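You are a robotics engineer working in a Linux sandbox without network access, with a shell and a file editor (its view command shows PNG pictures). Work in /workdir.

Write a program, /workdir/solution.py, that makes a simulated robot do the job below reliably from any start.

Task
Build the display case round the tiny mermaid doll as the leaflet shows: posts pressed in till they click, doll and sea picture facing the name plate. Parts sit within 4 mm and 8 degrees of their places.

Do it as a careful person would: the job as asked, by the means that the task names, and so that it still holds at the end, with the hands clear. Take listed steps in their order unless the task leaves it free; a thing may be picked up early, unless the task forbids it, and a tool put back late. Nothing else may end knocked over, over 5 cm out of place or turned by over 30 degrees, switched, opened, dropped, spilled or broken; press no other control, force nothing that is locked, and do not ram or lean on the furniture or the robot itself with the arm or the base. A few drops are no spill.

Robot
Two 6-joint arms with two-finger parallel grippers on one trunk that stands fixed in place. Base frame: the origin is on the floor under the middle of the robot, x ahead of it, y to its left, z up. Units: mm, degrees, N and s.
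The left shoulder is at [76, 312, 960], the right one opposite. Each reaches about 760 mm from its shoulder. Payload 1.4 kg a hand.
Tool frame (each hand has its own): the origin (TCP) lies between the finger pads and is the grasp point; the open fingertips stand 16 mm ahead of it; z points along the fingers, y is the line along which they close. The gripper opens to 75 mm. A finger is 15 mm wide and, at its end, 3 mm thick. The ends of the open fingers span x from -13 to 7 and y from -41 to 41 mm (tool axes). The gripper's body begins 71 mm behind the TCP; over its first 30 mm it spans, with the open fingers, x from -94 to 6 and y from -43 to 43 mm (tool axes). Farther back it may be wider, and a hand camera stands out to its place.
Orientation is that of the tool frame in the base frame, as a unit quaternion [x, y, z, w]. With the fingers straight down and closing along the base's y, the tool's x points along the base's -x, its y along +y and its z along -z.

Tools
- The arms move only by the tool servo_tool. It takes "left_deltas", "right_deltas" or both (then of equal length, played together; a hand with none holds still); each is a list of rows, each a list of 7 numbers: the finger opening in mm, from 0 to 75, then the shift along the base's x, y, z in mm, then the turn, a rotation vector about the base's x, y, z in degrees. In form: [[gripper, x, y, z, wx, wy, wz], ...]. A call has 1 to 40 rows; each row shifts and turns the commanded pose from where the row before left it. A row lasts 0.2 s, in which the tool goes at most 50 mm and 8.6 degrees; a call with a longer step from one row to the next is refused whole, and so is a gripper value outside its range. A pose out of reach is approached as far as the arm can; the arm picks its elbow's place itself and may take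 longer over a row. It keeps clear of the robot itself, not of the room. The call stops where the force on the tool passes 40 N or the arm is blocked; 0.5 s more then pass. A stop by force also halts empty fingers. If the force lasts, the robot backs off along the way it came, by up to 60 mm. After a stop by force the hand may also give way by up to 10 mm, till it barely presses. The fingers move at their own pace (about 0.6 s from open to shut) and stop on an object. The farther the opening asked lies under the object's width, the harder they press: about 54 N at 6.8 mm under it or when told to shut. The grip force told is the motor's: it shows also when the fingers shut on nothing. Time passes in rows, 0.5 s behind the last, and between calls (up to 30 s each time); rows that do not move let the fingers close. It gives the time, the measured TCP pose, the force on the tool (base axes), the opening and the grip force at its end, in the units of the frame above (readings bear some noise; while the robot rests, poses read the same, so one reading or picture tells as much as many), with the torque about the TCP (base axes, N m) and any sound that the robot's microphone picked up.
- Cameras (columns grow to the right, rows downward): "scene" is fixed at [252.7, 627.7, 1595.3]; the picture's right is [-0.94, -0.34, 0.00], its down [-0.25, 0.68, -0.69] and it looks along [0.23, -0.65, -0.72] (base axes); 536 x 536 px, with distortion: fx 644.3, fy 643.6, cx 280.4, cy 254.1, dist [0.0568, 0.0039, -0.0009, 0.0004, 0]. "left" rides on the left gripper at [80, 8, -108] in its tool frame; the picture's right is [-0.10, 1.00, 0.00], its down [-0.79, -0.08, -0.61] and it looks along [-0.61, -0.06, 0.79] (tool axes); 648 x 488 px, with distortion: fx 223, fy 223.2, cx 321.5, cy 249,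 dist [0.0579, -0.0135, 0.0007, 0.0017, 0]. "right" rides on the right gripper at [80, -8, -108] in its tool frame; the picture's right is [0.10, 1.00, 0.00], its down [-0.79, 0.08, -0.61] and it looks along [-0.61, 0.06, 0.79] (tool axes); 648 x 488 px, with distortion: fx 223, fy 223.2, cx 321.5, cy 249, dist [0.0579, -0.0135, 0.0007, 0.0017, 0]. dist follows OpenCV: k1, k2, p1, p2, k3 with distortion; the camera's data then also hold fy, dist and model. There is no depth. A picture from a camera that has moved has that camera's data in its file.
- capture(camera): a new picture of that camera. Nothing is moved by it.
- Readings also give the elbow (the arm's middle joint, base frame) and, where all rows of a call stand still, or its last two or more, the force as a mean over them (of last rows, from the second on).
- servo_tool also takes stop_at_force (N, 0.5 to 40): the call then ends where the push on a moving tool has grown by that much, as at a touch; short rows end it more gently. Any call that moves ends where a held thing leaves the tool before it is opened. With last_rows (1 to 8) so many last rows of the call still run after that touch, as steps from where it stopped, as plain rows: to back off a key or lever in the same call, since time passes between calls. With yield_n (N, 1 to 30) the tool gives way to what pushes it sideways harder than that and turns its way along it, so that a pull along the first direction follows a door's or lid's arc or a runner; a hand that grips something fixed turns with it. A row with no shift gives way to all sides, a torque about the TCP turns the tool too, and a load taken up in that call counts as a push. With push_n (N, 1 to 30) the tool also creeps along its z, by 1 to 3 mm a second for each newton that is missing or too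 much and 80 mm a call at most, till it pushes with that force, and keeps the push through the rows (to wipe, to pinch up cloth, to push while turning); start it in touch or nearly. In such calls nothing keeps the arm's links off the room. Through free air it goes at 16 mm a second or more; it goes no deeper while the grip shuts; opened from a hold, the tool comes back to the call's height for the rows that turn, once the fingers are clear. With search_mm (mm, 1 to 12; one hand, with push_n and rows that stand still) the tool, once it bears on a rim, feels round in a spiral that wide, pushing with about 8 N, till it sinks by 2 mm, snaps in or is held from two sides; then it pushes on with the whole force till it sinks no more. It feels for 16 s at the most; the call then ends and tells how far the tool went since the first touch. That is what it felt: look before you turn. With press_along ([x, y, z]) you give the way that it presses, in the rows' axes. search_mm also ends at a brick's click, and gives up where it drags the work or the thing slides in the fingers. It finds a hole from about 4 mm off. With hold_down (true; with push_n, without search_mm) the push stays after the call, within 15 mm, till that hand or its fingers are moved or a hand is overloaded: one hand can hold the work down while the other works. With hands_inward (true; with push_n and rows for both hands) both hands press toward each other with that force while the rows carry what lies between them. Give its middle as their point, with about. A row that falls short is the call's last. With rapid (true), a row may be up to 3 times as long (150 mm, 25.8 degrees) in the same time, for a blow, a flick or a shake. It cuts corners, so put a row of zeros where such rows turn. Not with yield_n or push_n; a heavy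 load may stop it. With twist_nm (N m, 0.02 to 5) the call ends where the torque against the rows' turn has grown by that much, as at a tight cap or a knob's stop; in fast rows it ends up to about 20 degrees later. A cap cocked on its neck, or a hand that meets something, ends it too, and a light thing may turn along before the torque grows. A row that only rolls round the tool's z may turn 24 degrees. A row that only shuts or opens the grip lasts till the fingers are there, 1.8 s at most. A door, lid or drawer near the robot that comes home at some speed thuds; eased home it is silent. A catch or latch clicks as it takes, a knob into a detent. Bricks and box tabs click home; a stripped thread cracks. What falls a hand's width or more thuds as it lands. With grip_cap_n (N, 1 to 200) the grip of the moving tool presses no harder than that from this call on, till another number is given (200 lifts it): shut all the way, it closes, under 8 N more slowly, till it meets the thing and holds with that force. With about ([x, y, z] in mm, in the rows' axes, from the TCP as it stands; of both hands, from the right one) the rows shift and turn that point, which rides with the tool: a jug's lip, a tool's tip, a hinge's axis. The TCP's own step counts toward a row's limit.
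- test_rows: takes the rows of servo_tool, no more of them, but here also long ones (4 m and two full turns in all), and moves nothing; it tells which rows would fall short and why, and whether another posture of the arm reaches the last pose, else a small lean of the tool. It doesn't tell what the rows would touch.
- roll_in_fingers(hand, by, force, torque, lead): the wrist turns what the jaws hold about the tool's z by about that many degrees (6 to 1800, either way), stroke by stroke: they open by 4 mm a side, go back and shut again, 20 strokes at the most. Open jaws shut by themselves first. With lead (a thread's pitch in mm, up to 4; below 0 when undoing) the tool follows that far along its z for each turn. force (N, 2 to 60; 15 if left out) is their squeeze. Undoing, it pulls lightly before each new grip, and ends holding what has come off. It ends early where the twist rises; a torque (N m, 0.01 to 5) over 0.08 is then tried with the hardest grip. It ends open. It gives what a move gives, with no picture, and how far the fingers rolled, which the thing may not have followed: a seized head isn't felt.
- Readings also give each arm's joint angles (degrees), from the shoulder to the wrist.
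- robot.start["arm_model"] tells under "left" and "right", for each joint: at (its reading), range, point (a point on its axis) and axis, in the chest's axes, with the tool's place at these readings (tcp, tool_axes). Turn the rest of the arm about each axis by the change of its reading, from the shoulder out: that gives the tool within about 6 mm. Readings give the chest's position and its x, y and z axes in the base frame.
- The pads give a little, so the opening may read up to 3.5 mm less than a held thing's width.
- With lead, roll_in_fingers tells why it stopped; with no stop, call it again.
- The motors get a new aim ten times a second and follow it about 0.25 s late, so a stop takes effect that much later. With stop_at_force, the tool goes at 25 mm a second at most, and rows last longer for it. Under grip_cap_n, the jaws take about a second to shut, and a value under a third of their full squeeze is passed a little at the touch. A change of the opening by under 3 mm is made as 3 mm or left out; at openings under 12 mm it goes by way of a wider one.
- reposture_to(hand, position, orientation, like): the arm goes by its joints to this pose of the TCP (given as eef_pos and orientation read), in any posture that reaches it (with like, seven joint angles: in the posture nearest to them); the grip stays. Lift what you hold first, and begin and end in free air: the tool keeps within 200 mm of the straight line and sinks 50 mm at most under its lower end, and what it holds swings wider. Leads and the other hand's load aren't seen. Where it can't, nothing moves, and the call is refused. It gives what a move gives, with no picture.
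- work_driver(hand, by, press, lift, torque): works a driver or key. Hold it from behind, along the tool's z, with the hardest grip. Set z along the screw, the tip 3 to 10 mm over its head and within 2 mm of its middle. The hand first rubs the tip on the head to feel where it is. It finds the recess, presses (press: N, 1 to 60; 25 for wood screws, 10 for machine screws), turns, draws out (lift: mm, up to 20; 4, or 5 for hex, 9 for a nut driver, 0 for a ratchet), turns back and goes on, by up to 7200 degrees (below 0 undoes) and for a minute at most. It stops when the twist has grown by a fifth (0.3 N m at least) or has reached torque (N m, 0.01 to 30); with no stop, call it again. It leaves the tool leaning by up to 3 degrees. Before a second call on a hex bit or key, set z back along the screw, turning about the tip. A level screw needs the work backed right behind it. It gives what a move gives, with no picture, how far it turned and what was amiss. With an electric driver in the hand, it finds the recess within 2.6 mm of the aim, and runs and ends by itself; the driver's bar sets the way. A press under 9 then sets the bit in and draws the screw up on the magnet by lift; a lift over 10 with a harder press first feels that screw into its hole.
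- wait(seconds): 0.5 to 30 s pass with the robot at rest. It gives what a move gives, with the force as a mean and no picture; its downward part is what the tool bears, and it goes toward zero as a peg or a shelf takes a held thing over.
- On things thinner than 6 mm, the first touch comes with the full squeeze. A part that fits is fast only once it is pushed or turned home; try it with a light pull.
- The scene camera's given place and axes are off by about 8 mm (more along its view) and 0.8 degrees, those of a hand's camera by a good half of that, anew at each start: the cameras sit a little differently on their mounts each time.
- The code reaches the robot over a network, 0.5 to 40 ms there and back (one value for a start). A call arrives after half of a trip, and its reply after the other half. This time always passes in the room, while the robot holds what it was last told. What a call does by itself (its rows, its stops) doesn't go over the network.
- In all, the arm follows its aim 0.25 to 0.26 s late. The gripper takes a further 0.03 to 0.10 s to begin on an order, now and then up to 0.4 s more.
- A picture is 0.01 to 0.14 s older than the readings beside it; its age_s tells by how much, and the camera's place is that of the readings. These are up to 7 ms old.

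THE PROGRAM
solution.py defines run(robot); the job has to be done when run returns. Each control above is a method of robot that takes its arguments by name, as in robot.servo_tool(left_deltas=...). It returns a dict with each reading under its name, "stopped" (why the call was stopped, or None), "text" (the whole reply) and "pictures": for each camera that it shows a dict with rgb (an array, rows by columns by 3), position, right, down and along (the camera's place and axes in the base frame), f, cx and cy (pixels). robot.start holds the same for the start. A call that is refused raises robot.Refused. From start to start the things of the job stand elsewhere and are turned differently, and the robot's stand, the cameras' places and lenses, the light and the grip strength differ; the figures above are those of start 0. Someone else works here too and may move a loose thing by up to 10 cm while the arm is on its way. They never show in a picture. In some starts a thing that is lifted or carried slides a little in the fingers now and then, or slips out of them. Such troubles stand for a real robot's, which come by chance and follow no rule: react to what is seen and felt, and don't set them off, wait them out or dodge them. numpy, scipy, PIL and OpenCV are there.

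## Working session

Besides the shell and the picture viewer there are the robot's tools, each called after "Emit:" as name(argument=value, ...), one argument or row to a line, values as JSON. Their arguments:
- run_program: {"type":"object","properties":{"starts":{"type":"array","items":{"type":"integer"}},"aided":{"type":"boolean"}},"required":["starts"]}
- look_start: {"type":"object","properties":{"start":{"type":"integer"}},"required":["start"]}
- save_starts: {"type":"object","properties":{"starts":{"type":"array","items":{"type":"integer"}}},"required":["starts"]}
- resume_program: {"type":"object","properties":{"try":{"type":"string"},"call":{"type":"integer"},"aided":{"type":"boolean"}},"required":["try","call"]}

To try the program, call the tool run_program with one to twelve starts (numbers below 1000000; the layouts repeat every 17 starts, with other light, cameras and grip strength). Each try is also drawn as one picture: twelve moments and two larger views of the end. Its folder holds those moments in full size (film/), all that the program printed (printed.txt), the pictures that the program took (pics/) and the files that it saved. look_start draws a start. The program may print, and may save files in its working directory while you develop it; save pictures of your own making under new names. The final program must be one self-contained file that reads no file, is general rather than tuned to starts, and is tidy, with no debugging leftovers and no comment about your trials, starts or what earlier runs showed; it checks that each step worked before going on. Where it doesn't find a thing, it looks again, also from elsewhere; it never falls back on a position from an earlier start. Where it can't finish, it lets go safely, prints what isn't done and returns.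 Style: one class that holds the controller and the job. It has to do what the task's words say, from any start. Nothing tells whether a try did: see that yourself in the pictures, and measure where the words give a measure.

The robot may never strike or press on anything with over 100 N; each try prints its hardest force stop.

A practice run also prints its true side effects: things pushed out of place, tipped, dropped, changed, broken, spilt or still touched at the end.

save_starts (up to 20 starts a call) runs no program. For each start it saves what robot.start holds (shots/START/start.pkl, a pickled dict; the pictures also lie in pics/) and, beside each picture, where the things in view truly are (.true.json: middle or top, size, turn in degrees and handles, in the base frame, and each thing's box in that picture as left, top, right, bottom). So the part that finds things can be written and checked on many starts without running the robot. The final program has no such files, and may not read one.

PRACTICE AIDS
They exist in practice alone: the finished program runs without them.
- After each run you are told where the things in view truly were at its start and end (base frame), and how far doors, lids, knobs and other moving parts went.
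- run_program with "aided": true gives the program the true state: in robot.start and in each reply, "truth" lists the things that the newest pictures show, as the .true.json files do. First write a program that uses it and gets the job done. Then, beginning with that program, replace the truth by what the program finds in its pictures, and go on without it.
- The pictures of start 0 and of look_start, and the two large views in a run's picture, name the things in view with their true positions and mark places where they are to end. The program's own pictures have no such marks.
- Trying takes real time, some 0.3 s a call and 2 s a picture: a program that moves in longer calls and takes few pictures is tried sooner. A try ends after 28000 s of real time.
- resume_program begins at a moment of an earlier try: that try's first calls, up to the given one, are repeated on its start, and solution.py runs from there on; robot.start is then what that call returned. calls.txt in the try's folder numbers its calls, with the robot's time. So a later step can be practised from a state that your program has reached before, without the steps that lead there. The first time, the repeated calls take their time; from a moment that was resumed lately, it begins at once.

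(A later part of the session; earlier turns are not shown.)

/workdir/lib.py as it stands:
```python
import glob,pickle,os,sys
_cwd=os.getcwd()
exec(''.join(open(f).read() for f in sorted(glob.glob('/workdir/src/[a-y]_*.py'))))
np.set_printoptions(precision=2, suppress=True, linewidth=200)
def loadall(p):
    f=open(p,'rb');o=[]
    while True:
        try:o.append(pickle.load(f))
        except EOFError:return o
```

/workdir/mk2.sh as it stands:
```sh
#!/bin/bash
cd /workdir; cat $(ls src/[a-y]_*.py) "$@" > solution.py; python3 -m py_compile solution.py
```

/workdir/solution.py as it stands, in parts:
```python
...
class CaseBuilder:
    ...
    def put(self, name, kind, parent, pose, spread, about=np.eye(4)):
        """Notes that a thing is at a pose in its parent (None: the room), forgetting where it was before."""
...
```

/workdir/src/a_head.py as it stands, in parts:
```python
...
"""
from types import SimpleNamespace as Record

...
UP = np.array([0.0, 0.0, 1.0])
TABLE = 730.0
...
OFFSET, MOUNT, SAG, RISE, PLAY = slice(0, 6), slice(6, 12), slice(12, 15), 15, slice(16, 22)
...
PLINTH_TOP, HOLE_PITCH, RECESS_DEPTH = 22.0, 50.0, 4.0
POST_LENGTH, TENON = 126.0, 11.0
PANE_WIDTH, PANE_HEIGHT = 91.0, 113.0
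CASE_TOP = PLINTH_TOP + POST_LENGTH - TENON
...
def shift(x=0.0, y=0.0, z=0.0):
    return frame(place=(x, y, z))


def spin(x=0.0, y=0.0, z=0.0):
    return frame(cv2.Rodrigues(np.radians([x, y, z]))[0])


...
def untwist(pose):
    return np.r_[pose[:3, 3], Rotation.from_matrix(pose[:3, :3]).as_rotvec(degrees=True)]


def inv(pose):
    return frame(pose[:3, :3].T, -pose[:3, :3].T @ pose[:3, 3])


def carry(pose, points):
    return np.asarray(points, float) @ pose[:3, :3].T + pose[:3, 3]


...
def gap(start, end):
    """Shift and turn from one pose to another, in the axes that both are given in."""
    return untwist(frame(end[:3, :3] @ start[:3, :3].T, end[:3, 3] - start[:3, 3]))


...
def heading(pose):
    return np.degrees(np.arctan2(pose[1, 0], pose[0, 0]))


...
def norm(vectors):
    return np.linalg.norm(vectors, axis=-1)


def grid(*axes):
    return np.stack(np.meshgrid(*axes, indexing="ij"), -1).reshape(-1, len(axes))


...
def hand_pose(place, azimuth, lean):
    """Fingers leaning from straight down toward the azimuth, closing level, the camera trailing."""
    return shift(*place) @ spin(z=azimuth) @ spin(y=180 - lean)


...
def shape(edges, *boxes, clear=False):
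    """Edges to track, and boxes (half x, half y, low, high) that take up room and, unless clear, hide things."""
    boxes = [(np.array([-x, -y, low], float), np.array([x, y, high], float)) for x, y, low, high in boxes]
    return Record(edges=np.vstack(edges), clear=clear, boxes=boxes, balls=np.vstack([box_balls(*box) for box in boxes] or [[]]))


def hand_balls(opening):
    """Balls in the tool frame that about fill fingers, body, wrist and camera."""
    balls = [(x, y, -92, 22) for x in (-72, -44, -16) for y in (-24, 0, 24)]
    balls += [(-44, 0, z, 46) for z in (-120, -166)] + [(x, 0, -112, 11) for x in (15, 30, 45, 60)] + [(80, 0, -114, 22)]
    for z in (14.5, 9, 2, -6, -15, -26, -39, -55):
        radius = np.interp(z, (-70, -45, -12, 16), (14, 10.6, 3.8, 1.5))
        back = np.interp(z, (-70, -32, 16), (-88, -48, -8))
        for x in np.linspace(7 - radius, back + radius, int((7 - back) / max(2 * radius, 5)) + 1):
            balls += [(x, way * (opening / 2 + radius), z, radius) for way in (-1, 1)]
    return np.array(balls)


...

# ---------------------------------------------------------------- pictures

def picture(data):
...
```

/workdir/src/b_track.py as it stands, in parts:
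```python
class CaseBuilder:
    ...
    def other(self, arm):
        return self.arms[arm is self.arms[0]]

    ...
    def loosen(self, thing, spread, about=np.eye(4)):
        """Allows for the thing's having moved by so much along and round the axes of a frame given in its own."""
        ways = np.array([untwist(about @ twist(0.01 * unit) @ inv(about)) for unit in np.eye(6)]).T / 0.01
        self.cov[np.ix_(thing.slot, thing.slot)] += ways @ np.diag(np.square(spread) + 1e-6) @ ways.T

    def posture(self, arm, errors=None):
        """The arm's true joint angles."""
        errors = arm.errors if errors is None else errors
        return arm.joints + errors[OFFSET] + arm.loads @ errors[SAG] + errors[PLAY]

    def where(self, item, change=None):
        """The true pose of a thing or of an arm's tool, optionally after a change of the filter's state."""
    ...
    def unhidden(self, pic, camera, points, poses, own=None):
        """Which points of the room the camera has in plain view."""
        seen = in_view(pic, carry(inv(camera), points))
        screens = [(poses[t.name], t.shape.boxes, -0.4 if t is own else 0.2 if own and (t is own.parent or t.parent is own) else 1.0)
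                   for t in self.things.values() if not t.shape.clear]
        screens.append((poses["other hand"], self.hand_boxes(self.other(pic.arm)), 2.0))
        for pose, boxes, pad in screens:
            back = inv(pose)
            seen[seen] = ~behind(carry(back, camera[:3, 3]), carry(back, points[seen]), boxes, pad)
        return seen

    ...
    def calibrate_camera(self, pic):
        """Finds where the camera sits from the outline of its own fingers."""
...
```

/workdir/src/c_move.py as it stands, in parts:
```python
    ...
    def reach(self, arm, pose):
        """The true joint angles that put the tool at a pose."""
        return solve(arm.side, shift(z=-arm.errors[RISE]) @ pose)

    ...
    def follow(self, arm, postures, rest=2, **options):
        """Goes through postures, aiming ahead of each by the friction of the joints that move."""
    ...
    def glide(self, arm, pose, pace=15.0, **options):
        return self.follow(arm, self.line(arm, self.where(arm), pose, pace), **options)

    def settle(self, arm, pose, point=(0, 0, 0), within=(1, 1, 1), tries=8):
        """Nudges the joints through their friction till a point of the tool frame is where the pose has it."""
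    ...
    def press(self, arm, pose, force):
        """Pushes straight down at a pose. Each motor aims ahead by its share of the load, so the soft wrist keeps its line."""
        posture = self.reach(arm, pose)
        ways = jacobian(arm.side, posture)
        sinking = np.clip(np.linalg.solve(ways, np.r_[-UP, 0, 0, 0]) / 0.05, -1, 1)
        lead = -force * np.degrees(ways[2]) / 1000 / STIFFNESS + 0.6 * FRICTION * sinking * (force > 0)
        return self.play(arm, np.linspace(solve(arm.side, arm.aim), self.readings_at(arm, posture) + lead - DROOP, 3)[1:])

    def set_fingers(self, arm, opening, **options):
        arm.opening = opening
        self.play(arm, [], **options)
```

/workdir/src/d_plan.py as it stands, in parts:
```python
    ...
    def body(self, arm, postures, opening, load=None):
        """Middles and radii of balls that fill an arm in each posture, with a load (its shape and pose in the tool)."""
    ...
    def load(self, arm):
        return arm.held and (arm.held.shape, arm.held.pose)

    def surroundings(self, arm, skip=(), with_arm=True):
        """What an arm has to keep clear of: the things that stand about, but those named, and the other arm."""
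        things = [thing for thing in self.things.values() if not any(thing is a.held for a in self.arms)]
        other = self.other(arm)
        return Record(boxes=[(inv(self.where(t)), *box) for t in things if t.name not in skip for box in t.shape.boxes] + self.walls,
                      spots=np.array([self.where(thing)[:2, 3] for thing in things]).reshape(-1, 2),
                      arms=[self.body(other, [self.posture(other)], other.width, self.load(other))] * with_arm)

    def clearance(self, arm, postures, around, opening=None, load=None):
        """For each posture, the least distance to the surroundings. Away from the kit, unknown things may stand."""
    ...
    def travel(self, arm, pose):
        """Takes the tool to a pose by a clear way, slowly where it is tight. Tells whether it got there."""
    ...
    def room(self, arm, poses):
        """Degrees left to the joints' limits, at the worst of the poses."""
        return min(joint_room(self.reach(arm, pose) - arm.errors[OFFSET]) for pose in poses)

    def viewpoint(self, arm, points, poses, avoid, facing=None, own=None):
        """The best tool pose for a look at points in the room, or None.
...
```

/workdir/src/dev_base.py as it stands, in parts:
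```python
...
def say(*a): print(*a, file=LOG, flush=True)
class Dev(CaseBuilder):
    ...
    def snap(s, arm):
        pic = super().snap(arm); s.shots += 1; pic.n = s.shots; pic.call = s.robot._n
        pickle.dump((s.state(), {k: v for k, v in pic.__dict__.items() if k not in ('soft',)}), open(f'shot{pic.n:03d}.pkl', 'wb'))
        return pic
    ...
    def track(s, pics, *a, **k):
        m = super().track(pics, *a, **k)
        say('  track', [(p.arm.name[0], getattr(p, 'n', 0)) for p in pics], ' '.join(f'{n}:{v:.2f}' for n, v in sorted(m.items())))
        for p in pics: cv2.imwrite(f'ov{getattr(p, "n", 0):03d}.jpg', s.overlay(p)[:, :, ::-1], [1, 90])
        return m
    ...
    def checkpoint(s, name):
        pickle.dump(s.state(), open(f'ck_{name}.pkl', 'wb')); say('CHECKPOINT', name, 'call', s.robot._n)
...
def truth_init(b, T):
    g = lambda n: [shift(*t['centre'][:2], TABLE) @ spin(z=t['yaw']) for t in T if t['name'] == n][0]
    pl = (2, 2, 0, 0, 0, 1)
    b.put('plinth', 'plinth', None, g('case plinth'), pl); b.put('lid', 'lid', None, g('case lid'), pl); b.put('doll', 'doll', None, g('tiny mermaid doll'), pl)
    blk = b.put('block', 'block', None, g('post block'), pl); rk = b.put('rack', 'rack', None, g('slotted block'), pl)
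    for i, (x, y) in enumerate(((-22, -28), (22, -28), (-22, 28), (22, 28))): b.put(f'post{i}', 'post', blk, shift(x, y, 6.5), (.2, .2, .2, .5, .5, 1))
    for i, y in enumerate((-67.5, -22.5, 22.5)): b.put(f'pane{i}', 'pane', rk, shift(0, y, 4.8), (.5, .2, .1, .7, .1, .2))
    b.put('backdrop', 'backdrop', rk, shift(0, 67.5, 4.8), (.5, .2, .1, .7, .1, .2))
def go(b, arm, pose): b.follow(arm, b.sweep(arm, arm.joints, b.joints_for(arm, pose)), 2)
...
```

View /workdir/v/a.png

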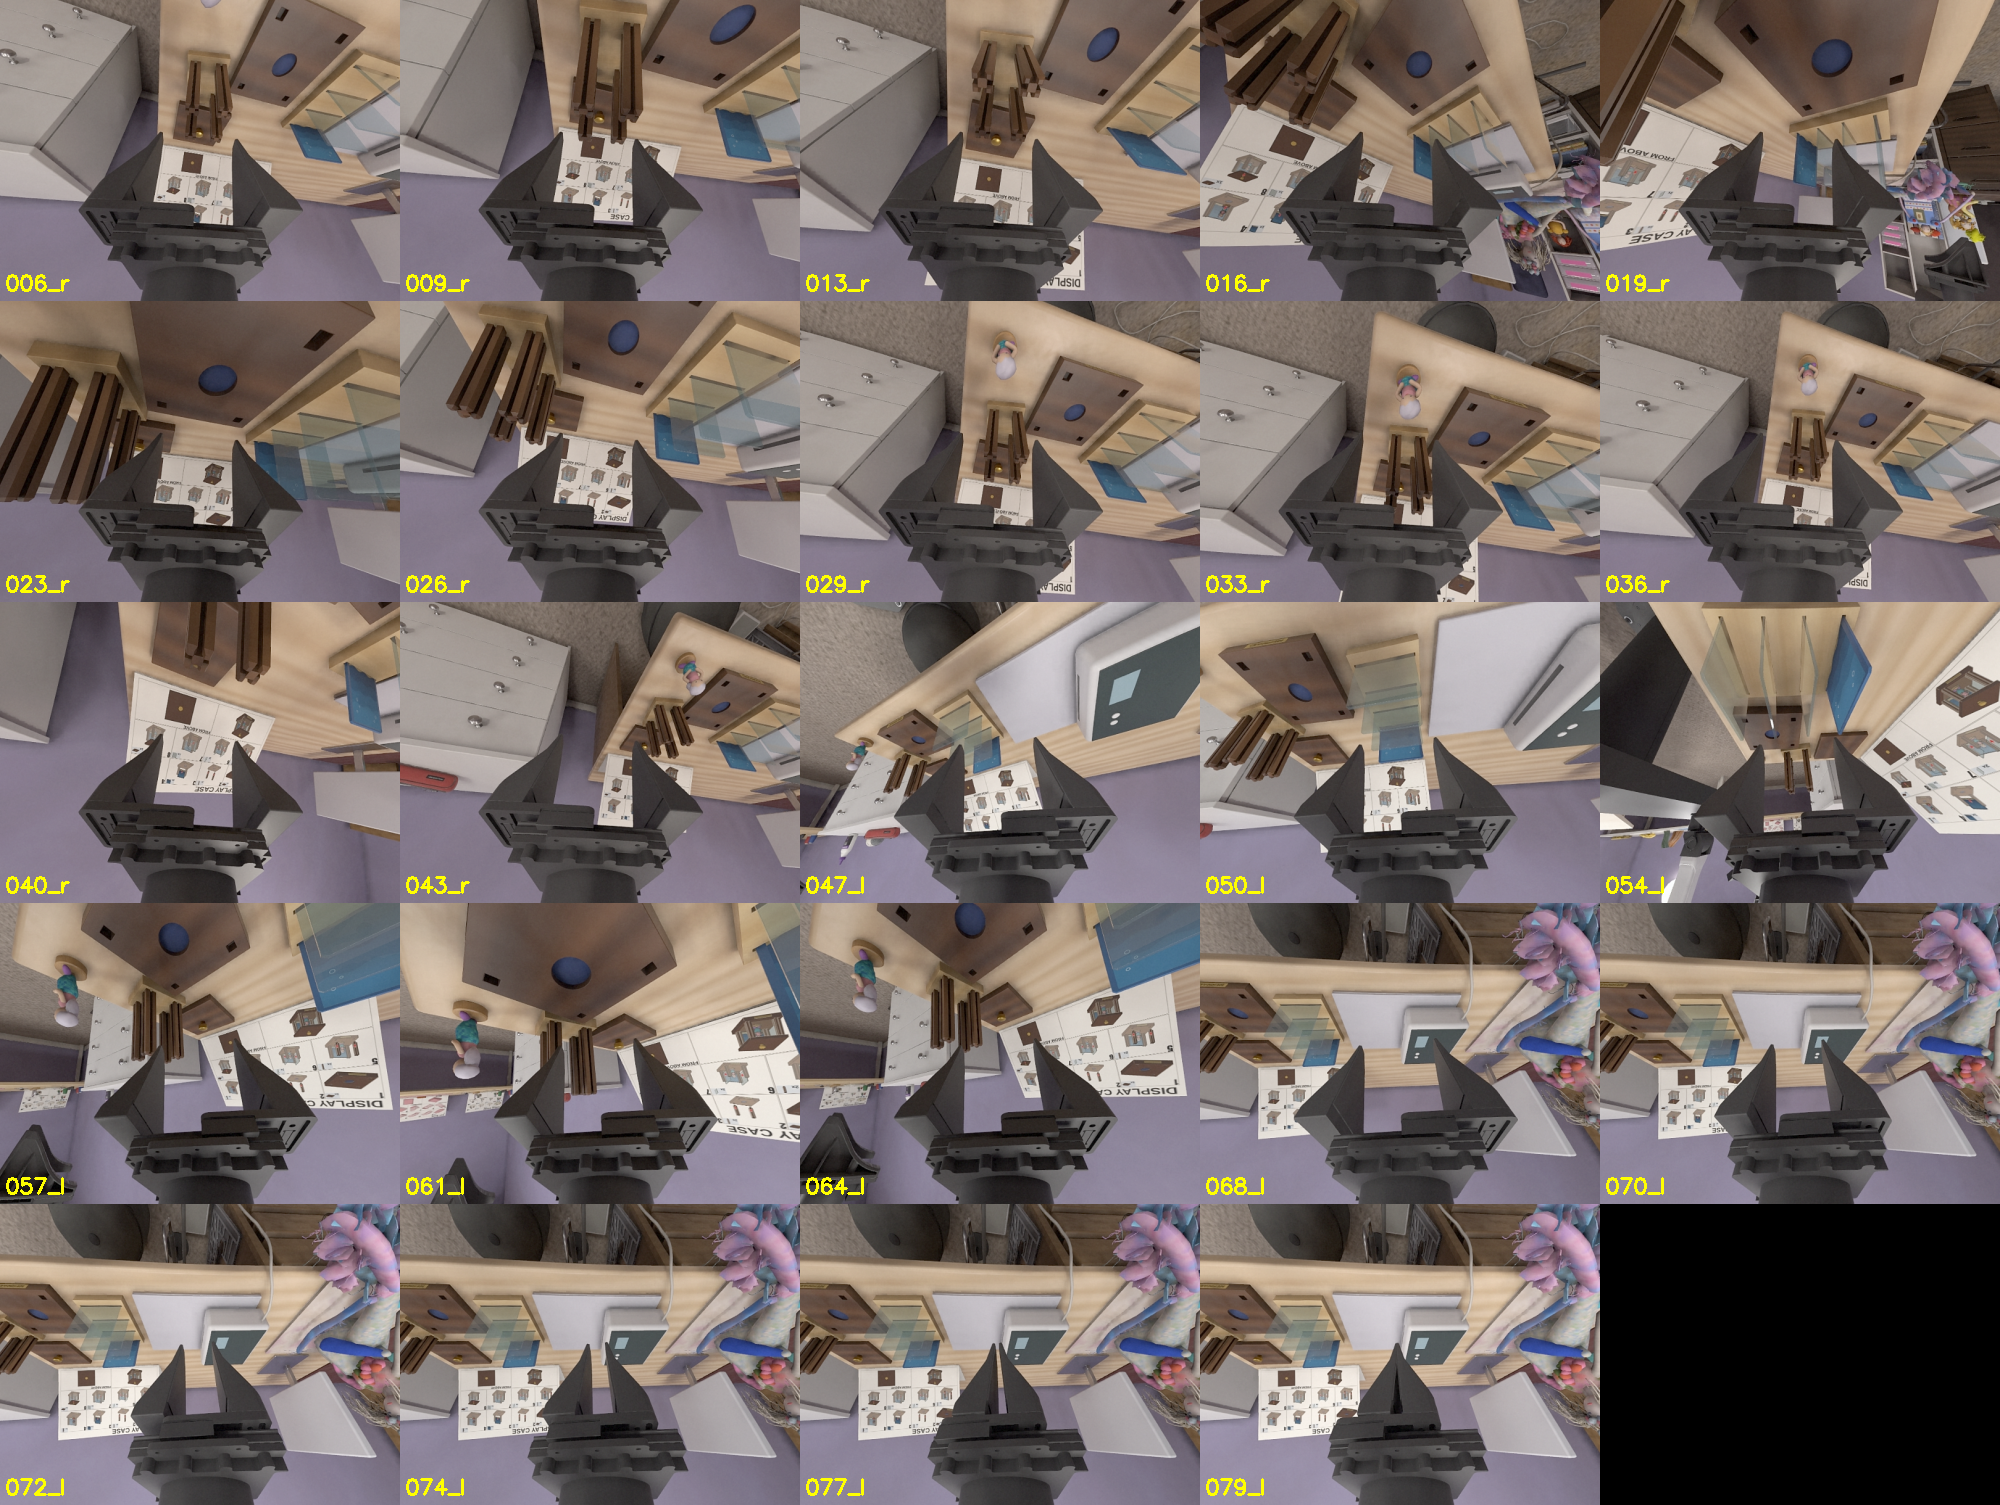

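```bash
cd /workdir && python3 - <<'E'
s=open('/workdir/src/a_head.py').read()
s=s.replace('''# ---------------------------------------------------------------- pictures
''','''def handling(height, azimuths, best_lean, offsets=(0,), **facts):
    """Grips on a part, each with how much it is liked, and further facts about handling it."""
    return Record(grips=[(hand_pose((x, 0, height), azimuth, lean), -abs(lean - best_lean) / 8 - abs(x) / 5)
                         for azimuth, lean, x in grid(azimuths, np.arange(-60, 66, 5), offsets)], **facts)


# opening: of the fingers beside it; widths: read while it is held; lift: to get it free; entry: the height
# over its place at which it first touches; turns: that leave it looking the same.
HANDLING = {
    "post": handling(POST_LENGTH - 18, (0, 90, 180, 270), 25, opening=34, widths=(14, 21), lift=30, entry=TENON,
                     turns=(0, 90, 180, 270)),
    "pane": handling(PANE_HEIGHT - 10, (0, 180), 30, (-24, -12, 0, 12, 24), opening=22, widths=(0.7, 5), lift=28,
                     entry=CASE_TOP - PLINTH_TOP, turns=(0, 180)),
    "doll": handling(85, np.arange(0, 360, 15), 20, opening=44, widths=(9, 32), lift=30, entry=RECESS_DEPTH, turns=(0,)),
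    "lid": handling(31, np.arange(0, 360, 15), 25, opening=44, widths=(6, 28), lift=25, entry=6, turns=(0, 90, 180, 270)),
}
HANDLING["backdrop"] = Record(**{**vars(HANDLING["pane"]), "turns": (0,)})

# The leaflet's steps: the kind of part, and its place on the plinth.
STEPS = [
    ("left back post", "post", shift(-HOLE_PITCH, HOLE_PITCH, PLINTH_TOP - TENON)),
    ("right back post", "post", shift(HOLE_PITCH, HOLE_PITCH, PLINTH_TOP - TENON)),
    ("sea backdrop", "backdrop", shift(0, HOLE_PITCH, PLINTH_TOP)),
    ("doll", "doll", shift(0, 0, PLINTH_TOP - RECESS_DEPTH)),
    ("left front post", "post", shift(-HOLE_PITCH, -HOLE_PITCH, PLINTH_TOP - TENON)),
    ("right front post", "post", shift(HOLE_PITCH, -HOLE_PITCH, PLINTH_TOP - TENON)),
    ("left pane", "pane", shift(-HOLE_PITCH, 0, PLINTH_TOP) @ spin(z=90)),
    ("right pane", "pane", shift(HOLE_PITCH, 0, PLINTH_TOP) @ spin(z=90)),
    ("front pane", "pane", shift(0, -HOLE_PITCH, PLINTH_TOP)),
    ("lid", "lid", shift(0, 0, CASE_TOP)),
]


# ---------------------------------------------------------------- pictures
''')
open('/workdir/src/a_head.py','w').write(s)
E
cat >> src/d_plan.py <<'E'

    def choose(self, things, place):
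        """The best way to take one of the things to a place on the plinth: thing, arm, grip and goal; or None."""
        options, plinth = [], self.where(self.things["plinth"])
        for thing, arm in product(things, self.arms):
            how, start = HANDLING[thing.kind], self.where(thing)
            for grip, liking in how.grips:
                at_start = self.room(arm, [start @ grip, shift(z=how.lift) @ start @ grip])
                for turn in how.turns * bool(at_start > 3):
                    goal = place @ spin(z=turn)
                    at_goal = self.room(arm, [plinth @ goal @ shift(z=z) @ grip for z in (0, how.entry + 14)])
                    if at_goal > 3:
                        worth = liking - 40 / at_start - 60 / at_goal
                        options.append(Record(thing=thing, arm=arm, grip=grip, goal=goal, worth=worth, rooms=(at_start, at_goal)))
        best, around = None, self.surroundings(self.arms[0], with_arm=False)
        for plan in sorted(options, key=lambda plan: -plan.worth):
            if best and plan.worth < best.worth:
                break
            ends = self.where(plan.thing), plinth @ plan.goal
            postures = [self.reach(plan.arm, shift(z=z) @ end @ plan.grip) for end in ends for z in (0, 15, 30)]
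            around = self.surroundings(plan.arm, [plan.thing.name], with_arm=False)
            plan.clear = self.clearance(plan.arm, postures, around, HANDLING[plan.thing.kind].opening).min()
            plan.worth -= 60 / np.clip(plan.clear, 1, 15) - 4
            if plan.clear > 3 and (not best or plan.worth > best.worth):
                best = plan
        return best
E
sed -i 's/^from types import SimpleNamespace as Record/from itertools import product\nfrom types import SimpleNamespace as Record/' src/a_head.py
cat >> lib.py <<'E'
import json,kin,time
def layout(s):
    T={}
    for c in ['scene','left','right']:
        for t in json.load(open(f'/workdir/shots/{s}/pics/000_{c}.true.json'))['things']:
            if t['name']!='doll': T.setdefault(t['name'],[]).append(t)
    return T
def offline(s,cls=None):
    st=pickle.load(open(f'/workdir/shots/{s}/start.pkl','rb')); b=(cls or CaseBuilder)(Record(start=st)); T=layout(s)
    P=lambda t: shift(*t['centre'][:2],TABLE)@spin(z=t['yaw']); pl=(2,2,0,0,0,1)
    g=lambda n:P(T[n][0])
    b.put('plinth','plinth',None,g('case plinth'),pl); b.put('lid','lid',None,g('case lid'),pl); b.put('doll','doll',None,g('tiny mermaid doll'),pl)
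    blk=b.put('block','block',None,g('post block') if 'post block' in T else g('case plinth')@shift(134,50),pl); rk=b.put('rack','rack',None,g('sea backdrop')@shift(0,-67.5),pl)
    for i,(x,y) in enumerate(((-22,-28),(22,-28),(-22,28),(22,28))): b.put(f'post{i}','post',blk,shift(x,y,6.5),(.2,.2,.2,.5,.5,1))
    for i,y in enumerate((-67.5,-22.5,22.5)): b.put(f'pane{i}','pane',rk,shift(0,y,4.8),(.5,.2,.1,.7,.1,.2))
    b.put('backdrop','backdrop',rk,shift(0,67.5,4.8),(.5,.2,.1,.7,.1,.2))
    return b
def gripinfo(g):
    z=g[:3,2]; az=heading(g@spin(z=-90)); az=np.degrees(np.arctan2(-g[0,1],g[1,1]))
    return f"az{az:.0f} ln{np.degrees(np.arctan2(z[0]*np.cos(np.radians(az))+z[1]*np.sin(np.radians(az)),-z[2])):.0f} x{g[0,3]:.0f}"
E
cat > t5.py <<'E'
from lib import *
for s in map(int,sys.argv[1:]):
    b=offline(s); out=[]; t0=time.time()
    for name,kind,place in STEPS:
        c=[t for t in b.things.values() if t.kind==kind and not t.built]
        p=b.choose(c,place)
        if p: out.append(f"{p.thing.name}:{p.arm.name[0]} {gripinfo(p.grip)} r{p.rooms[0]:.0f},{p.rooms[1]:.0f} c{p.clear:.0f}")
        else: out.append(f'**{name} NONE**')
        t=p.thing if p else c[-1]; b.put(t.name,kind,b.things['plinth'],place,np.zeros(6)); t.built=True
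    print(s,f'{time.time()-t0:.0f}s',' | '.join(out),flush=True)
E
export OMP_NUM_THREADS=1 OPENBLAS_NUM_THREADS=1; (python3 t5.py 0 1 2 3 4 5 6 7 8 > /tmp/a.txt 2>&1 &  python3 t5.py 9 10 11 12 13 14 15 16 >/tmp/b.txt 2>&1; wait); cat /tmp/a.txt /tmp/b.txt
```

```text
0 2s post0:l az-0 ln35 x0 r20,38 c18 | post1:r az90 ln25 x0 r43,28 c18 | backdrop:r az180 ln65 x0 r10,38 c5 | doll:r az90 ln20 x0 r51,27 c14 | post3:r az180 ln25 x0 r25,29 c16 | post2:r az180 ln30 x0 r25,45 c15 | pane0:l az-0 ln30 x0 r34,32 c22 | pane1:l az-0 ln30 x0 r29,20 c22 | pane2:l az-0 ln30 x0 r21,20 c22 | lid:r az120 ln35 x0 r26,37 c14
1 2s post0:l az-0 ln25 x0 r22,36 c16 | post1:l az90 ln30 x0 r25,33 c29 | **sea backdrop NONE** | doll:l az90 ln20 x0 r32,39 c14 | post3:r az180 ln35 x0 r34,26 c19 | post2:r az90 ln25 x0 r26,35 c21 | pane1:l az180 ln30 x0 r32,38 c22 | pane0:l az180 ln25 x0 r37,27 c18 | pane2:l az180 ln25 x0 r23,16 c18 | lid:r az135 ln40 x0 r23,33 c15
2 2s post0:l az-0 ln25 x0 r33,52 c16 | post1:l az90 ln25 x0 r36,43 c26 | backdrop:l az-0 ln30 x0 r27,27 c22 | doll:l az90 ln20 x0 r45,52 c14 | post2:l az-0 ln25 x0 r21,39 c16 | post3:l az90 ln25 x0 r26,52 c31 | pane2:l az-0 ln30 x0 r27,37 c22 | pane1:l az-0 ln30 x0 r27,31 c22 | pane0:l az-0 ln30 x0 r27,34 c22 | lid:l az45 ln25 x0 r23,51 c14
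3 2s post0:r az180 ln25 x0 r41,23 c17 | post1:r az90 ln25 x0 r49,37 c26 | **sea backdrop NONE** | doll:r az-135 ln10 x0 r48,25 c15 | post2:r az180 ln25 x0 r33,38 c22 | post3:r az90 ln25 x0 r42,48 c29 | pane0:l az-0 ln30 x0 r28,22 c22 | pane2:r az180 ln50 x0 r17,47 c13 | pane1:l az-0 ln35 x0 r19,23 c22 | lid:r az120 ln30 x0 r25,40 c14
4 2s post0:r az180 ln45 x0 r49,19 c13 | post1:l az90 ln25 x0 r30,29 c26 | **sea backdrop NONE** | doll:l az90 ln20 x0 r31,39 c14 | post3:r az180 ln30 x0 r42,21 c18 | post2:r az180 ln25 x0 r31,35 c29 | pane0:l az180 ln25 x0 r25,33 c20 | pane1:l az180 ln25 x0 r15,27 c20 | **front pane NONE** | lid:r az135 ln40 x0 r24,33 c15
5 2s post1:r az180 ln35 x0 r45,20 c18 | post0:r az90 ln25 x0 r41,30 c26 | backdrop:l az-0 ln45 x0 r12,10 c11 | doll:l az105 ln45 x0 r21,44 c25 | post3:r az180 ln25 x0 r33,29 c16 | post2:r az90 ln25 x0 r34,42 c21 | pane0:l az-0 ln30 x0 r34,32 c22 | pane1:l az-0 ln30 x0 r32,20 c22 | pane2:l az-0 ln30 x0 r24,20 c22 | lid:r az120 ln35 x0 r26,37 c14
6 2s post0:l az-0 ln25 x0 r31,40 c16 | post1:l az90 ln25 x0 r32,37 c26 | backdrop:l az180 ln-25 x24 r11,5 c4 | doll:l az90 ln20 x0 r41,45 c14 | post2:l az-0 ln25 x0 r17,50 c16 | post3:l az90 ln25 x0 r22,50 c29 | pane1:l az-0 ln30 x0 r25,41 c22 | pane0:l az-0 ln30 x0 r25,38 c22 | pane2:l az-0 ln30 x0 r20,14 c22 | lid:l az45 ln40 x0 r18,50 c15
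7 2s post0:l az-0 ln25 x0 r33,44 c16 | post1:l az90 ln25 x0 r32,39 c26 | backdrop:l az-0 ln30 x0 r7,9 c22 | doll:l az90 ln20 x0 r46,47 c14 | post2:l az-0 ln25 x0 r22,45 c16 | post3:r az90 ln25 x0 r34,35 c29 | pane1:l az-0 ln30 x0 r25,43 c22 | pane0:l az-0 ln30 x0 r25,39 c22 | pane2:l az-0 ln30 x0 r20,20 c22 | lid:l az45 ln40 x0 r24,52 c15
8 2s post0:l az-0 ln25 x0 r22,36 c16 | post1:l az90 ln30 x0 r25,33 c29 | **sea backdrop NONE** | doll:l az75 ln25 x0 r33,43 c14 | post3:r az180 ln35 x0 r34,26 c19 | post2:r az90 ln25 x0 r26,35 c21 | pane0:l az-0 ln30 x0 r27,38 c22 | pane1:l az-0 ln30 x0 r20,31 c22 | pane2:l az-0 ln30 x0 r7,19 c22 | lid:r az135 ln40 x0 r24,33 c15
9 2s post0:l az-0 ln25 x0 r35,52 c16 | post1:l az90 ln25 x0 r34,43 c26 | backdrop:l az-0 ln30 x0 r41,27 c22 | doll:l az-45 ln10 x0 r28,27 c15 | post2:l az-0 ln25 x0 r25,39 c16 | post3:l az90 ln25 x0 r25,52 c31 | pane2:l az-0 ln30 x0 r42,37 c22 | pane1:l az-0 ln30 x0 r39,31 c22 | pane0:l az-0 ln30 x0 r29,34 c22 | lid:l az45 ln25 x0 r23,51 c14
10 2s post1:r az180 ln35 x0 r45,20 c18 | post0:r az90 ln25 x0 r41,30 c26 | backdrop:l az180 ln-30 x24 r7,9 c3 | doll:r az90 ln20 x0 r50,27 c14 | post3:r az180 ln25 x0 r33,29 c16 | post2:r az90 ln25 x0 r34,42 c21 | pane0:l az-0 ln30 x0 r33,32 c22 | pane1:l az-0 ln30 x0 r28,20 c22 | pane2:l az-0 ln30 x0 r20,20 c22 | lid:r az120 ln35 x0 r23,37 c14
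11 2s post0:l az-0 ln25 x0 r33,44 c16 | post1:l az90 ln25 x0 r32,39 c26 | **sea backdrop NONE** | doll:l az90 ln20 x0 r39,47 c14 | post2:l az-0 ln25 x0 r22,45 c16 | post3:r az90 ln25 x0 r34,35 c29 | pane0:l az-0 ln30 x0 r24,43 c22 | pane1:l az-0 ln30 x0 r22,39 c22 | pane2:l az-0 ln30 x0 r13,20 c22 | lid:l az45 ln40 x0 r24,52 c15
12 2s post1:r az180 ln35 x0 r45,20 c18 | post0:r az90 ln25 x0 r41,30 c26 | **sea backdrop NONE** | doll:r az90 ln25 x0 r49,30 c17 | post3:r az180 ln25 x0 r33,29 c16 | post2:r az90 ln25 x0 r34,42 c21 | pane0:l az180 ln30 x0 r22,32 c16 | pane1:l az-0 ln30 x0 r15,20 c22 | pane2:l az180 ln20 x0 r4,12 c19 | lid:r az120 ln35 x0 r26,37 c14
13 2s post0:r az180 ln25 x0 r43,23 c17 | post1:r az90 ln25 x0 r49,37 c26 | **sea backdrop NONE** | doll:r az90 ln20 x0 r47,36 c14 | post3:r az180 ln25 x0 r35,38 c16 | post2:r az90 ln25 x0 r39,48 c21 | pane0:l az-0 ln30 x0 r42,22 c22 | pane1:l az-0 ln45 x0 r38,21 c16 | pane2:l az-0 ln35 x0 r27,23 c22 | lid:r az120 ln30 x0 r25,40 c14
14 2s post0:l az-0 ln25 x0 r22,36 c16 | post1:l az90 ln30 x0 r25,33 c29 | backdrop:l az-0 ln40 x12 r5,6 c13 | doll:l az90 ln20 x0 r31,39 c14 | post3:r az180 ln35 x0 r34,26 c19 | post2:r az90 ln25 x0 r26,35 c21 | pane1:l az180 ln30 x0 r21,38 c22 | pane0:l az-0 ln30 x0 r19,31 c22 | pane2:l az-0 ln30 x0 r18,19 c22 | lid:r az135 ln40 x0 r24,33 c15
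15 2s post0:l az-0 ln25 x0 r23,36 c16 | post1:r az90 ln25 x0 r40,20 c26 | backdrop:l az180 ln-25 x24 r6,4 c4 | doll:l az105 ln25 x0 r27,41 c14 | post3:r az180 ln35 x0 r33,26 c19 | post2:r az90 ln25 x0 r26,35 c17 | pane1:l az-0 ln30 x0 r25,37 c22 | pane0:l az-0 ln30 x0 r25,31 c22 | pane2:l az-0 ln30 x0 r18,17 c22 | lid:r az135 ln40 x0 r24,33 c15
16 2s post0:l az-0 ln25 x0 r39,52 c16 | post1:l az-0 ln25 x0 r33,43 c17 | backdrop:l az-0 ln30 x0 r40,27 c22 | doll:l az75 ln25 x0 r35,49 c14 | post2:l az-0 ln25 x0 r32,39 c16 | post3:l az-0 ln25 x0 r25,52 c29 | pane1:l az-0 ln30 x0 r45,37 c22 | pane2:l az-0 ln30 x0 r43,31 c22 | pane0:l az-0 ln30 x0 r38,34 c22 | lid:l az45 ln25 x0 r23,51 c14
```

```bash
cd /workdir && cat > t6.py <<'E'
from lib import *
G=[(hand_pose((x,0,113-d),az,ln),(d,az,ln,x)) for d in (10,25,40,55) for az in (0,180) for ln in range(-50,70,5) for x in (-24,-12,0,12,24)]
for s in map(int,sys.argv[1:]):
    b=offline(s); pl=b.things['plinth']; bd=b.things['backdrop']
    for i in (0,1): b.put(f'post{i}','post',pl,STEPS[i][2],np.zeros(6))
    goal=b.where(pl)@STEPS[2][2]; rk=b.things['rack']; home=rk.pose
    out=[]
    for arm in b.arms:
        ar=b.surroundings(arm,['backdrop'],False)
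        def ev(end,g,up):
            r=b.room(arm,[end@g,shift(z=up)@end@g])
            if r<2: return -1
            c=b.clearance(arm,[b.reach(arm,shift(z=z)@end@g) for z in (0,15,30)],ar,18).min()
            return r if c>5 else -1
        place=np.array([ev(goal,g,127) for g,_ in G]); k=place.argmax(); o=f"{arm.name[0]} place {place[k]:.0f}{G[k][1]}"
        for dy in (0,40,80):
            rk.pose=home@shift(0,-dy); ar=b.surroundings(arm,['backdrop'],False)
            pick=np.array([ev(b.where(bd),g,28) for g,_ in G]); both=np.minimum(pick,place); k=both.argmax()
            o+=f" [{dy}: pick {pick.max():.0f} both {both[k]:.0f}{G[k][1] if both[k]>0 else ''}]"
        rk.pose=home; out.append(o)
    print(s,'\n   '.join(out),flush=True)
E
export OMP_NUM_THREADS=1 OPENBLAS_NUM_THREADS=1; (python3 t6.py 0 1 3 4 6 7 > /tmp/a.txt 2>&1 &  python3 t6.py 8 11 12 13 14 15 >/tmp/b.txt 2>&1; wait); cat /tmp/a.txt /tmp/b.txt
```

```text
0 l place 11(10, 0, 45, 0) [0: pick 14 both 9(25, 0, 40, 12)] [40: pick 26 both 11(10, 0, 45, 0)] [80: pick 34 both 11(10, 0, 45, 0)]
   r place 37(10, 180, 65, -12) [0: pick 17 both 3(10, 180, 65, -12)] [40: pick 23 both -1] [80: pick 30 both 20(10, 180, 50, 12)]
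1 l place 11(25, 0, 40, 12) [0: pick 19 both 4(55, 0, 20, 0)] [40: pick 27 both 10(55, 0, 25, 0)] [80: pick 37 both 10(55, 0, 25, 0)]
   r place 11(10, 180, 40, 12) [0: pick 8 both -1] [40: pick 18 both -1] [80: pick 24 both -1]
3 l place -1(10, 0, -50, -24) [0: pick -1 both -1] [40: pick -1 both -1] [80: pick 22 both -1]
   r place 27(10, 180, 40, 12) [0: pick 24 both -1] [40: pick 31 both -1] [80: pick 35 both 18(10, 180, 40, 12)]
4 l place 13(55, 0, 30, 0) [0: pick -1 both -1] [40: pick -1 both -1] [80: pick 22 both 12(55, 0, 30, 0)]
   r place 11(10, 180, 40, 12) [0: pick -1 both -1] [40: pick -1 both -1] [80: pick 3 both -1]
6 l place 11(55, 0, 25, 0) [0: pick 19 both 11(55, 0, 25, 0)] [40: pick 30 both 11(55, 0, 25, 0)] [80: pick 36 both 11(55, 0, 25, 0)]
   r place -1(10, 0, -50, -24) [0: pick -1 both -1] [40: pick -1 both -1] [80: pick -1 both -1]
7 l place 18(55, 0, 25, 0) [0: pick 18 both 18(55, 0, 25, 0)] [40: pick 29 both 18(55, 0, 25, 0)] [80: pick 36 both 18(55, 0, 25, 0)]
   r place 19(10, 180, 45, 0) [0: pick -1 both -1] [40: pick -1 both -1] [80: pick -1 both -1]
8 l place 11(25, 0, 40, 12) [0: pick -1 both -1] [40: pick 16 both 10(55, 0, 25, 0)] [80: pick 28 both 11(25, 0, 40, 12)]
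   r place 11(10, 180, 40, 12) [0: pick -1 both -1] [40: pick -1 both -1] [80: pick -1 both -1]
11 l place 20(55, 0, 30, 0) [0: pick 4 both -1] [40: pick 23 both 20(55, 0, 30, 0)] [80: pick 32 both 20(55, 0, 30, 0)]
   r place 19(10, 180, 45, 0) [0: pick -1 both -1] [40: pick -1 both -1] [80: pick -1 both -1]
12 l place 11(10, 0, 45, 0) [0: pick -1 both -1] [40: pick 14 both 4(40, 0, 35, 12)] [80: pick 26 both 10(25, 0, 40, 0)]
   r place 25(10, 180, 45, 0) [0: pick 18 both -1] [40: pick 25 both -1] [80: pick -1 both -1]
13 l place -1(10, 0, -50, -24) [0: pick 22 both -1] [40: pick 31 both -1] [80: pick 38 both -1]
   r place 27(10, 180, 40, 12) [0: pick 29 both -1] [40: pick 23 both -1] [80: pick 42 both 25(10, 180, 40, 12)]
14 l place 12(40, 0, 35, 12) [0: pick 22 both 12(40, 0, 35, 12)] [40: pick 31 both 12(40, 0, 35, 12)] [80: pick 37 both 12(40, 0, 35, 12)]
   r place 16(10, 180, 45, 0) [0: pick -1 both -1] [40: pick -1 both -1] [80: pick 23 both -1]
15 l place 9(40, 0, 35, 12) [0: pick 15 both 9(40, 0, 35, 12)] [40: pick 27 both 9(40, 0, 35, 12)] [80: pick 35 both 9(40, 0, 35, 12)]
   r place 17(10, 180, 45, 0) [0: pick -1 both -1] [40: pick -1 both -1] [80: pick -1 both -1]
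```

```bash
cd /workdir
python3 - <<'E'
s=open('/workdir/src/a_head.py').read()
a=s.index('def handling(');b=s.index("# The leaflet's steps")
s=s[:a]+'''def handling(top, depths, azimuths, best_lean, offsets=(0,), **facts):
    """Grips on a part (pose, depth under its top, how much it is liked) and further facts about handling it."""
    return Record(grips=[(hand_pose((x, 0, top - depth), azimuth, lean), depth,
                          -abs(lean - best_lean) / 8 - abs(x) / 6 - abs(depth - depths[0]) / 12)
                         for depth, azimuth, lean, x in grid(depths, azimuths, np.arange(-50, 66, 5), offsets)], **facts)


# opening: of the fingers beside it; widths: read while it is held; entry: the height over its place at which
# it first touches; turns: those that leave it looking the same.
HANDLING = {
    "post": handling(POST_LENGTH, (18,), (0, 90, 180, 270), 25, opening=34, widths=(14, 21), entry=TENON,
                     turns=(0, 90, 180, 270)),
    "pane": handling(PANE_HEIGHT, (15, 8, 30, 45), (0, 180), 30, (-12, 0, 12), opening=20, widths=(0.7, 5),
                     entry=CASE_TOP - PLINTH_TOP, turns=(0, 180)),
    "doll": handling(97, (12,), np.arange(0, 360, 15), 20, opening=44, widths=(9, 32), entry=RECESS_DEPTH, turns=(0,)),
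    "lid": handling(39, (8,), np.arange(0, 360, 15), 25, opening=44, widths=(6, 28), entry=6, turns=(0, 90, 180, 270)),
}
HANDLING["backdrop"] = Record(**{**vars(HANDLING["pane"]), "turns": (0,)})

'''+s[b:]
s=s.replace('''    balls += [(-44, 0, z, 46)''','''    balls += [(x, y, -77, 6) for x in (-88, 0) for y in range(-36, 37, 12)]
    balls += [(-44, 0, z, 46)''')
open('/workdir/src/a_head.py','w').write(s)
s=open('/workdir/src/d_plan.py').read()
a=s.index('    def choose(')
s=s[:a]+'''    def choose(self, things, place):
        """The best way to take one of the things to a place on the plinth: thing, arm, grip and goal; or None."""
        options, plinth = [], self.where(self.things["plinth"])
        for thing, arm in product(things, self.arms):
            how, start = HANDLING[thing.kind], self.where(thing)
            for grip, depth, liking in how.grips:
                rise = depth + 26
                at_start = self.room(arm, [start @ grip, shift(z=rise) @ start @ grip])
                for turn in how.turns * bool(at_start > 3):
                    goal = place @ spin(z=turn)
                    at_goal = self.room(arm, [plinth @ goal @ shift(z=z) @ grip for z in (0, max(rise, how.entry + 14))])
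                    if at_goal > 3:
                        options.append(Record(thing=thing, arm=arm, grip=grip, rise=rise, goal=goal, how=how,
                                              worth=liking - 40 / at_start - 60 / at_goal, rooms=(at_start, at_goal)))
        best = None
        for plan in sorted(options, key=lambda plan: -plan.worth):
            if best and plan.worth < best.worth:
                break
            ends = self.where(plan.thing), plinth @ plan.goal
            postures = [self.reach(plan.arm, shift(z=z) @ end @ plan.grip) for end in ends for z in (0, 15, plan.rise)]
            around = self.surroundings(plan.arm, [plan.thing.name], with_arm=False)
            plan.clear = self.clearance(plan.arm, postures, around, plan.how.opening).min()
            plan.worth -= 60 / np.clip(plan.clear, 1, 15) - 4
            if plan.clear > 3 and (not best or plan.worth > best.worth):
                best = plan
        return best
'''
open('/workdir/src/d_plan.py','w').write(s)
E
cat > src/f_job.py <<'E'

    # ------------------------------------------------------------ handling one part

    def look(self, *arms):
        """Looks with the given hands' cameras, or with both. Gives how well each thing in view matched."""
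        for arm in self.arms:
            if arm.held:
                self.loosen(arm.held, (0.4, 0.1, 0.4, 0.15, 0.4, 0.15), inv(arm.held.pose))
        return self.track([self.snap(arm) for arm in arms or self.arms])

    def jostle(self, thing, by=1.5):
        """Allows for a touch having pushed a thing, or what it stands in, along the table."""
        while thing.parent:
            thing = thing.parent
        self.loosen(thing, (by, by, 0, 0, 0, by * 0.6))

    def goal(self, plan, height=0.0):
        """The pose of the part so high over its place."""
        return self.where(self.things["plinth"]) @ plan.goal @ shift(z=height)

    def astray(self, plan):
        """Shift and turn of the part from its place."""
        return untwist(inv(self.goal(plan)) @ self.where(plan.thing))

    def highest(self, arm, pose, least, most):
        """The greatest height over a pose, within bounds, that the arm reaches with ease."""
        return next((z for z in np.arange(most, least, -10) if self.room(arm, [shift(z=z) @ pose]) > 9), least)

    def post_watcher(self, plan):
        """Takes the other hand out of the way, to where it sees the part go into its place."""
        arm, thing, watcher = plan.arm, plan.thing, self.other(plan.arm)
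        start, hover = self.where(thing), self.goal(plan, plan.how.entry + 4)
        stops = [shift(z=z) @ end @ plan.grip for end in (start, self.goal(plan)) for z in (0, 70, 140)]
        postures = [self.reach(arm, stop) for stop in stops if self.room(arm, [stop]) > 0] + [self.posture(arm)]
        avoid = [self.body(arm, postures, plan.how.opening, (thing.shape, inv(plan.grip)))]
        poses = {**self.poses(watcher.view), thing.name: hover, "other hand": hover @ plan.grip}
        points = np.vstack([low + (high - low) * grid((0, 1), (0, 1), (0,)) - UP for low, high in thing.shape.boxes[-1:]])
        facing = hover[:3, 1] if thing.kind in ("pane", "backdrop") else (hover @ plan.grip)[:3, 1]
        watcher.opening = 75
        pose = self.viewpoint(watcher, carry(hover, points), poses, avoid, facing, thing)
        if pose is not None and norm(gap(pose, self.where(watcher))) > 1:
            self.travel(watcher, pose)

    def pick(self, plan):
        """Grips the part where it stands. Tells whether it is in the hand."""
        arm, thing = plan.arm, plan.thing
        over = lambda height: shift(z=height) @ self.where(thing) @ plan.grip
        rise = self.highest(arm, over(0), plan.rise, plan.rise + 20)
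        arm.opening = plan.how.opening
        if not self.travel(arm, over(rise)):
            return False
        self.look()
        self.settle(arm, over(rise), within=(2.5, 2.5, 6), tries=4)
        if self.glide(arm, over(0), 10):
            return False
        self.look(arm)
        self.settle(arm, over(0), within=(1.3, 1.3, 2), tries=5)
        self.set_fingers(arm, 0)
        self.jostle(thing, 1)
        self.loosen(thing, (0.4, 0.4, 0.2, 0.7, 0.7, 1.5))
        self.look()
        return plan.how.widths[0] < arm.width < plan.how.widths[1]

    def lift(self, plan):
        arm, thing = plan.arm, plan.thing
        holder, pose = thing.parent, inv(self.where(arm)) @ self.where(thing)
        clear = TABLE + CASE_TOP + 25 - self.where(thing)[2, 3]
        arm.held = self.put(thing.name, thing.kind, arm, pose, (1.2, 0.5, 1.2, 0.7, 1.5, 0.7), inv(pose))
        start = self.where(arm)
        top = shift(z=self.highest(arm, start, plan.rise, clear)) @ start
        self.follow(arm, np.r_[self.line(arm, start, shift(z=24) @ start, 6), self.line(arm, shift(z=24) @ start, top, 18)])
        if holder:
            self.jostle(holder)
        self.look()
        return plan.how.widths[0] < arm.width

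    def align(self, plan):
        """Brings the held part's foot just over its place, by sight."""
        arm, thing, height = plan.arm, plan.thing, plan.how.entry + 5
        for _ in range(4):
            self.settle(arm, self.goal(plan, height) @ inv(thing.pose), thing.pose[:3, 3], (0.6, 0.6, 2.5), tries=6)
            self.look()
            miss = self.astray(plan)
            if norm(miss[:2]) < 0.9 and norm(miss[3:]) < 1.3:
                break

    def lower(self, plan, height, pace=4.0):
        """Lowers the held part toward a height over its place. Gives the height that it got to."""
        arm, thing = plan.arm, plan.thing
        self.glide(arm, self.goal(plan, height) @ inv(thing.pose), pace)
        self.jostle(self.things["plinth"], 0.7)
        return self.astray(plan)[2]

    def seat_post(self, plan):
        """Sets the tenon in its hole and presses, ever harder while it sinks, till it clicks."""
        arm, line = plan.arm, self.goal(plan) @ inv(plan.thing.pose)
        self.clicked = False
        self.lower(plan, TENON - 1)
        for force in (3, 6, 9, 12, 15, 18, 21, 24):
            height = self.astray(plan)[2]
            if self.clicked or (force > 9 and height > TENON - 5) or norm(gap(line, self.where(arm))[:2]) > 6:
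                break
            if self.press(arm, shift(z=max(height - 1, 0)) @ line, force):
                break
        self.press(arm, self.where(arm), 0)
        return self.clicked

    def seat_pane(self, plan):
        """Starts the pane in its grooves and slides it down."""
        for height in (plan.how.entry - 10, 80, 50, 20, -2):
            got = self.lower(plan, height, 4 if height > 100 else 6)
            self.look()
            if got > height + 5:
                return False
        return True

    def release(self, plan):
        """Lets go of the part where it is and draws the hand up."""
        arm, thing, plinth = plan.arm, plan.thing, self.things["plinth"]
        self.set_fingers(arm, plan.how.opening)
        arm.held = None
        self.put(thing.name, thing.kind, plinth, plan.goal, (1, 1, 1.5, 1, 1, 1.5))
        self.jostle(plinth)
        self.glide(arm, shift(z=self.highest(arm, self.where(arm), plan.rise, plan.rise + 20)) @ self.where(arm), 10)
        return self.look()

    def bring(self, plan):
        arm, thing = plan.arm, plan.thing
        self.post_watcher(plan)
        if not (self.pick(plan) and self.lift(plan)):
            return False
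        over = lambda height: self.goal(plan, height) @ inv(thing.pose)
        self.travel(arm, over(self.highest(arm, over(0), plan.how.entry + 14, plan.how.entry + 34)))
        self.look()
        for _ in range(5):
            self.glide(arm, over(plan.how.entry + 6), 7)
            self.align(plan)
            if (self.seat_post if thing.kind == "post" else self.seat_pane)(plan):
                break
            self.glide(arm, shift(z=plan.how.entry + 10 - self.astray(plan)[2]) @ self.where(arm), 6)
            self.look()
        self.release(plan)
        thing.built = True
        return True
E
cat >> src/dev_base.py <<'E'
def gripinfo(g):
    z = g[:3, 2]; az = np.degrees(np.arctan2(-g[0, 1], g[1, 1]))
    return f"az{az:.0f} ln{np.degrees(np.arctan2(z[0]*np.cos(np.radians(az))+z[1]*np.sin(np.radians(az)),-z[2])):.0f} x{g[0,3]:.0f} z{g[2,3]:.0f}"
def fmt(x):
    if isinstance(x, Record):
        if hasattr(x, 'grip'): return f"[{x.thing.name} {x.arm.name} {gripinfo(x.grip)} rooms {np.round(x.rooms)} clear {x.clear:.0f} worth {x.worth:.1f}]"
        return getattr(x, 'name', '?')
    if isinstance(x, np.ndarray): return str(x[:3, 3].round(1)) if x.shape == (4, 4) else str(x) if x.size < 8 else f'<{x.shape}>'
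    if isinstance(x, (float, np.floating)): return f'{x:.1f}'
    if isinstance(x, (list, tuple)): return '(' + ','.join(map(fmt, x)) + ')' if len(x) < 8 else '<list>'
    if isinstance(x, dict): return '<dict>'
    return str(x)
def traced(name):
    f = getattr(CaseBuilder, name)
    def g(s, *a, **k):
        plan = a[0] if a and isinstance(a[0], Record) and hasattr(a[0], 'grip') else None
        t0 = time.process_time(); r = f(s, *a, **k)
        say(f'{name}({"" if plan else ",".join(map(fmt, a))}{",".join(map(fmt, a[1:])) if plan else ""}) -> {fmt(r)} cpu{time.process_time() - t0:.1f}', 'astray ' + str(s.astray(plan)) if plan else '')
        return r
    setattr(Dev, name, g)
for n in 'choose route viewpoint post_watcher pick lift align lower seat_post seat_pane seat_doll seat_lid release bring drag locate survey find_in_hand find_doll make_room'.split():
    if hasattr(CaseBuilder, n): traced(n)
E
sed -i 's/^def go(b, arm, pose).*/def go(b, arm, pose): b.travel(arm, pose)/' src/dev_base.py
cat > src/dev_e3.py <<'E'
def run(robot):
    b = Dev(robot); L, R = b.arms
    truth_init(b, robot.start['truth'])
    b.walls = [(inv(b.where(b.things['plinth'])), np.array([-500., 300, 0]), np.array([500., 500, 280]))]
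    for a in b.arms:
        p = b.snap(a); say(b.calibrate_camera(p), a.errors[MOUNT]); b.track([p], (12, 8, 5, 3, 2, 1.5))
    for a, pose in ((R, hand_pose((400, -100, 950), 10, 15)), (R, hand_pose((400, -60, 940), 60, 20)), (R, hand_pose((440, -120, 930), -30, 25)), (L, hand_pose((380, 200, 950), -20, 15)), (L, hand_pose((400, 150, 940), -70, 20))):
        go(b, a, pose); b.track([b.snap(a)], (8, 5, 3, 2, 1.5))
    for name, kind, place in STEPS[:3]:
        b.checkpoint(name.replace(' ', '_')); say('=====', name)
        plan = b.choose([t for t in b.things.values() if t.kind == kind and not t.built], place)
        if not b.bring(plan): break
    b.checkpoint('end')
E
./mk2.sh src/dev_base.py src/dev_e3.py; python3 t5.py 0 5 7
```

```text
0 3s post0:l az-0 ln35 x0 r19,37 c18 | post1:r az90 ln25 x0 r42,27 c18 | backdrop:r az180 ln65 x0 r9,38 c6 | doll:r az90 ln20 x0 r51,25 c14 | post3:r az180 ln25 x0 r22,27 c16 | post2:r az180 ln30 x0 r23,43 c15 | pane0:l az-0 ln30 x0 r34,32 c21 | pane1:l az-0 ln30 x0 r28,21 c21 | pane2:l az-0 ln30 x0 r19,22 c21 | lid:r az120 ln35 x0 r26,36 c14
5 3s post1:r az180 ln35 x0 r44,19 c18 | post0:r az90 ln25 x0 r40,28 c26 | backdrop:l az-0 ln45 x0 r10,9 c13 | doll:l az105 ln45 x0 r21,43 c25 | post3:r az180 ln25 x0 r32,27 c16 | post2:r az90 ln25 x0 r33,41 c21 | pane0:l az-0 ln30 x0 r34,32 c21 | pane1:l az-0 ln30 x0 r30,21 c21 | pane2:l az-0 ln30 x0 r23,22 c21 | lid:r az120 ln35 x0 r26,36 c14
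7 3s post0:l az-0 ln25 x0 r32,43 c16 | post1:l az90 ln25 x0 r31,37 c26 | backdrop:l az-0 ln30 x0 r5,14 c15 | doll:l az90 ln20 x0 r45,46 c14 | post2:l az-0 ln25 x0 r20,45 c16 | post3:r az90 ln25 x0 r33,34 c29 | pane1:l az-0 ln30 x0 r25,44 c21 | pane0:l az-0 ln30 x0 r25,39 c21 | pane2:l az-0 ln30 x0 r18,21 c21 | lid:l az45 ln40 x0 r24,52 c15
```

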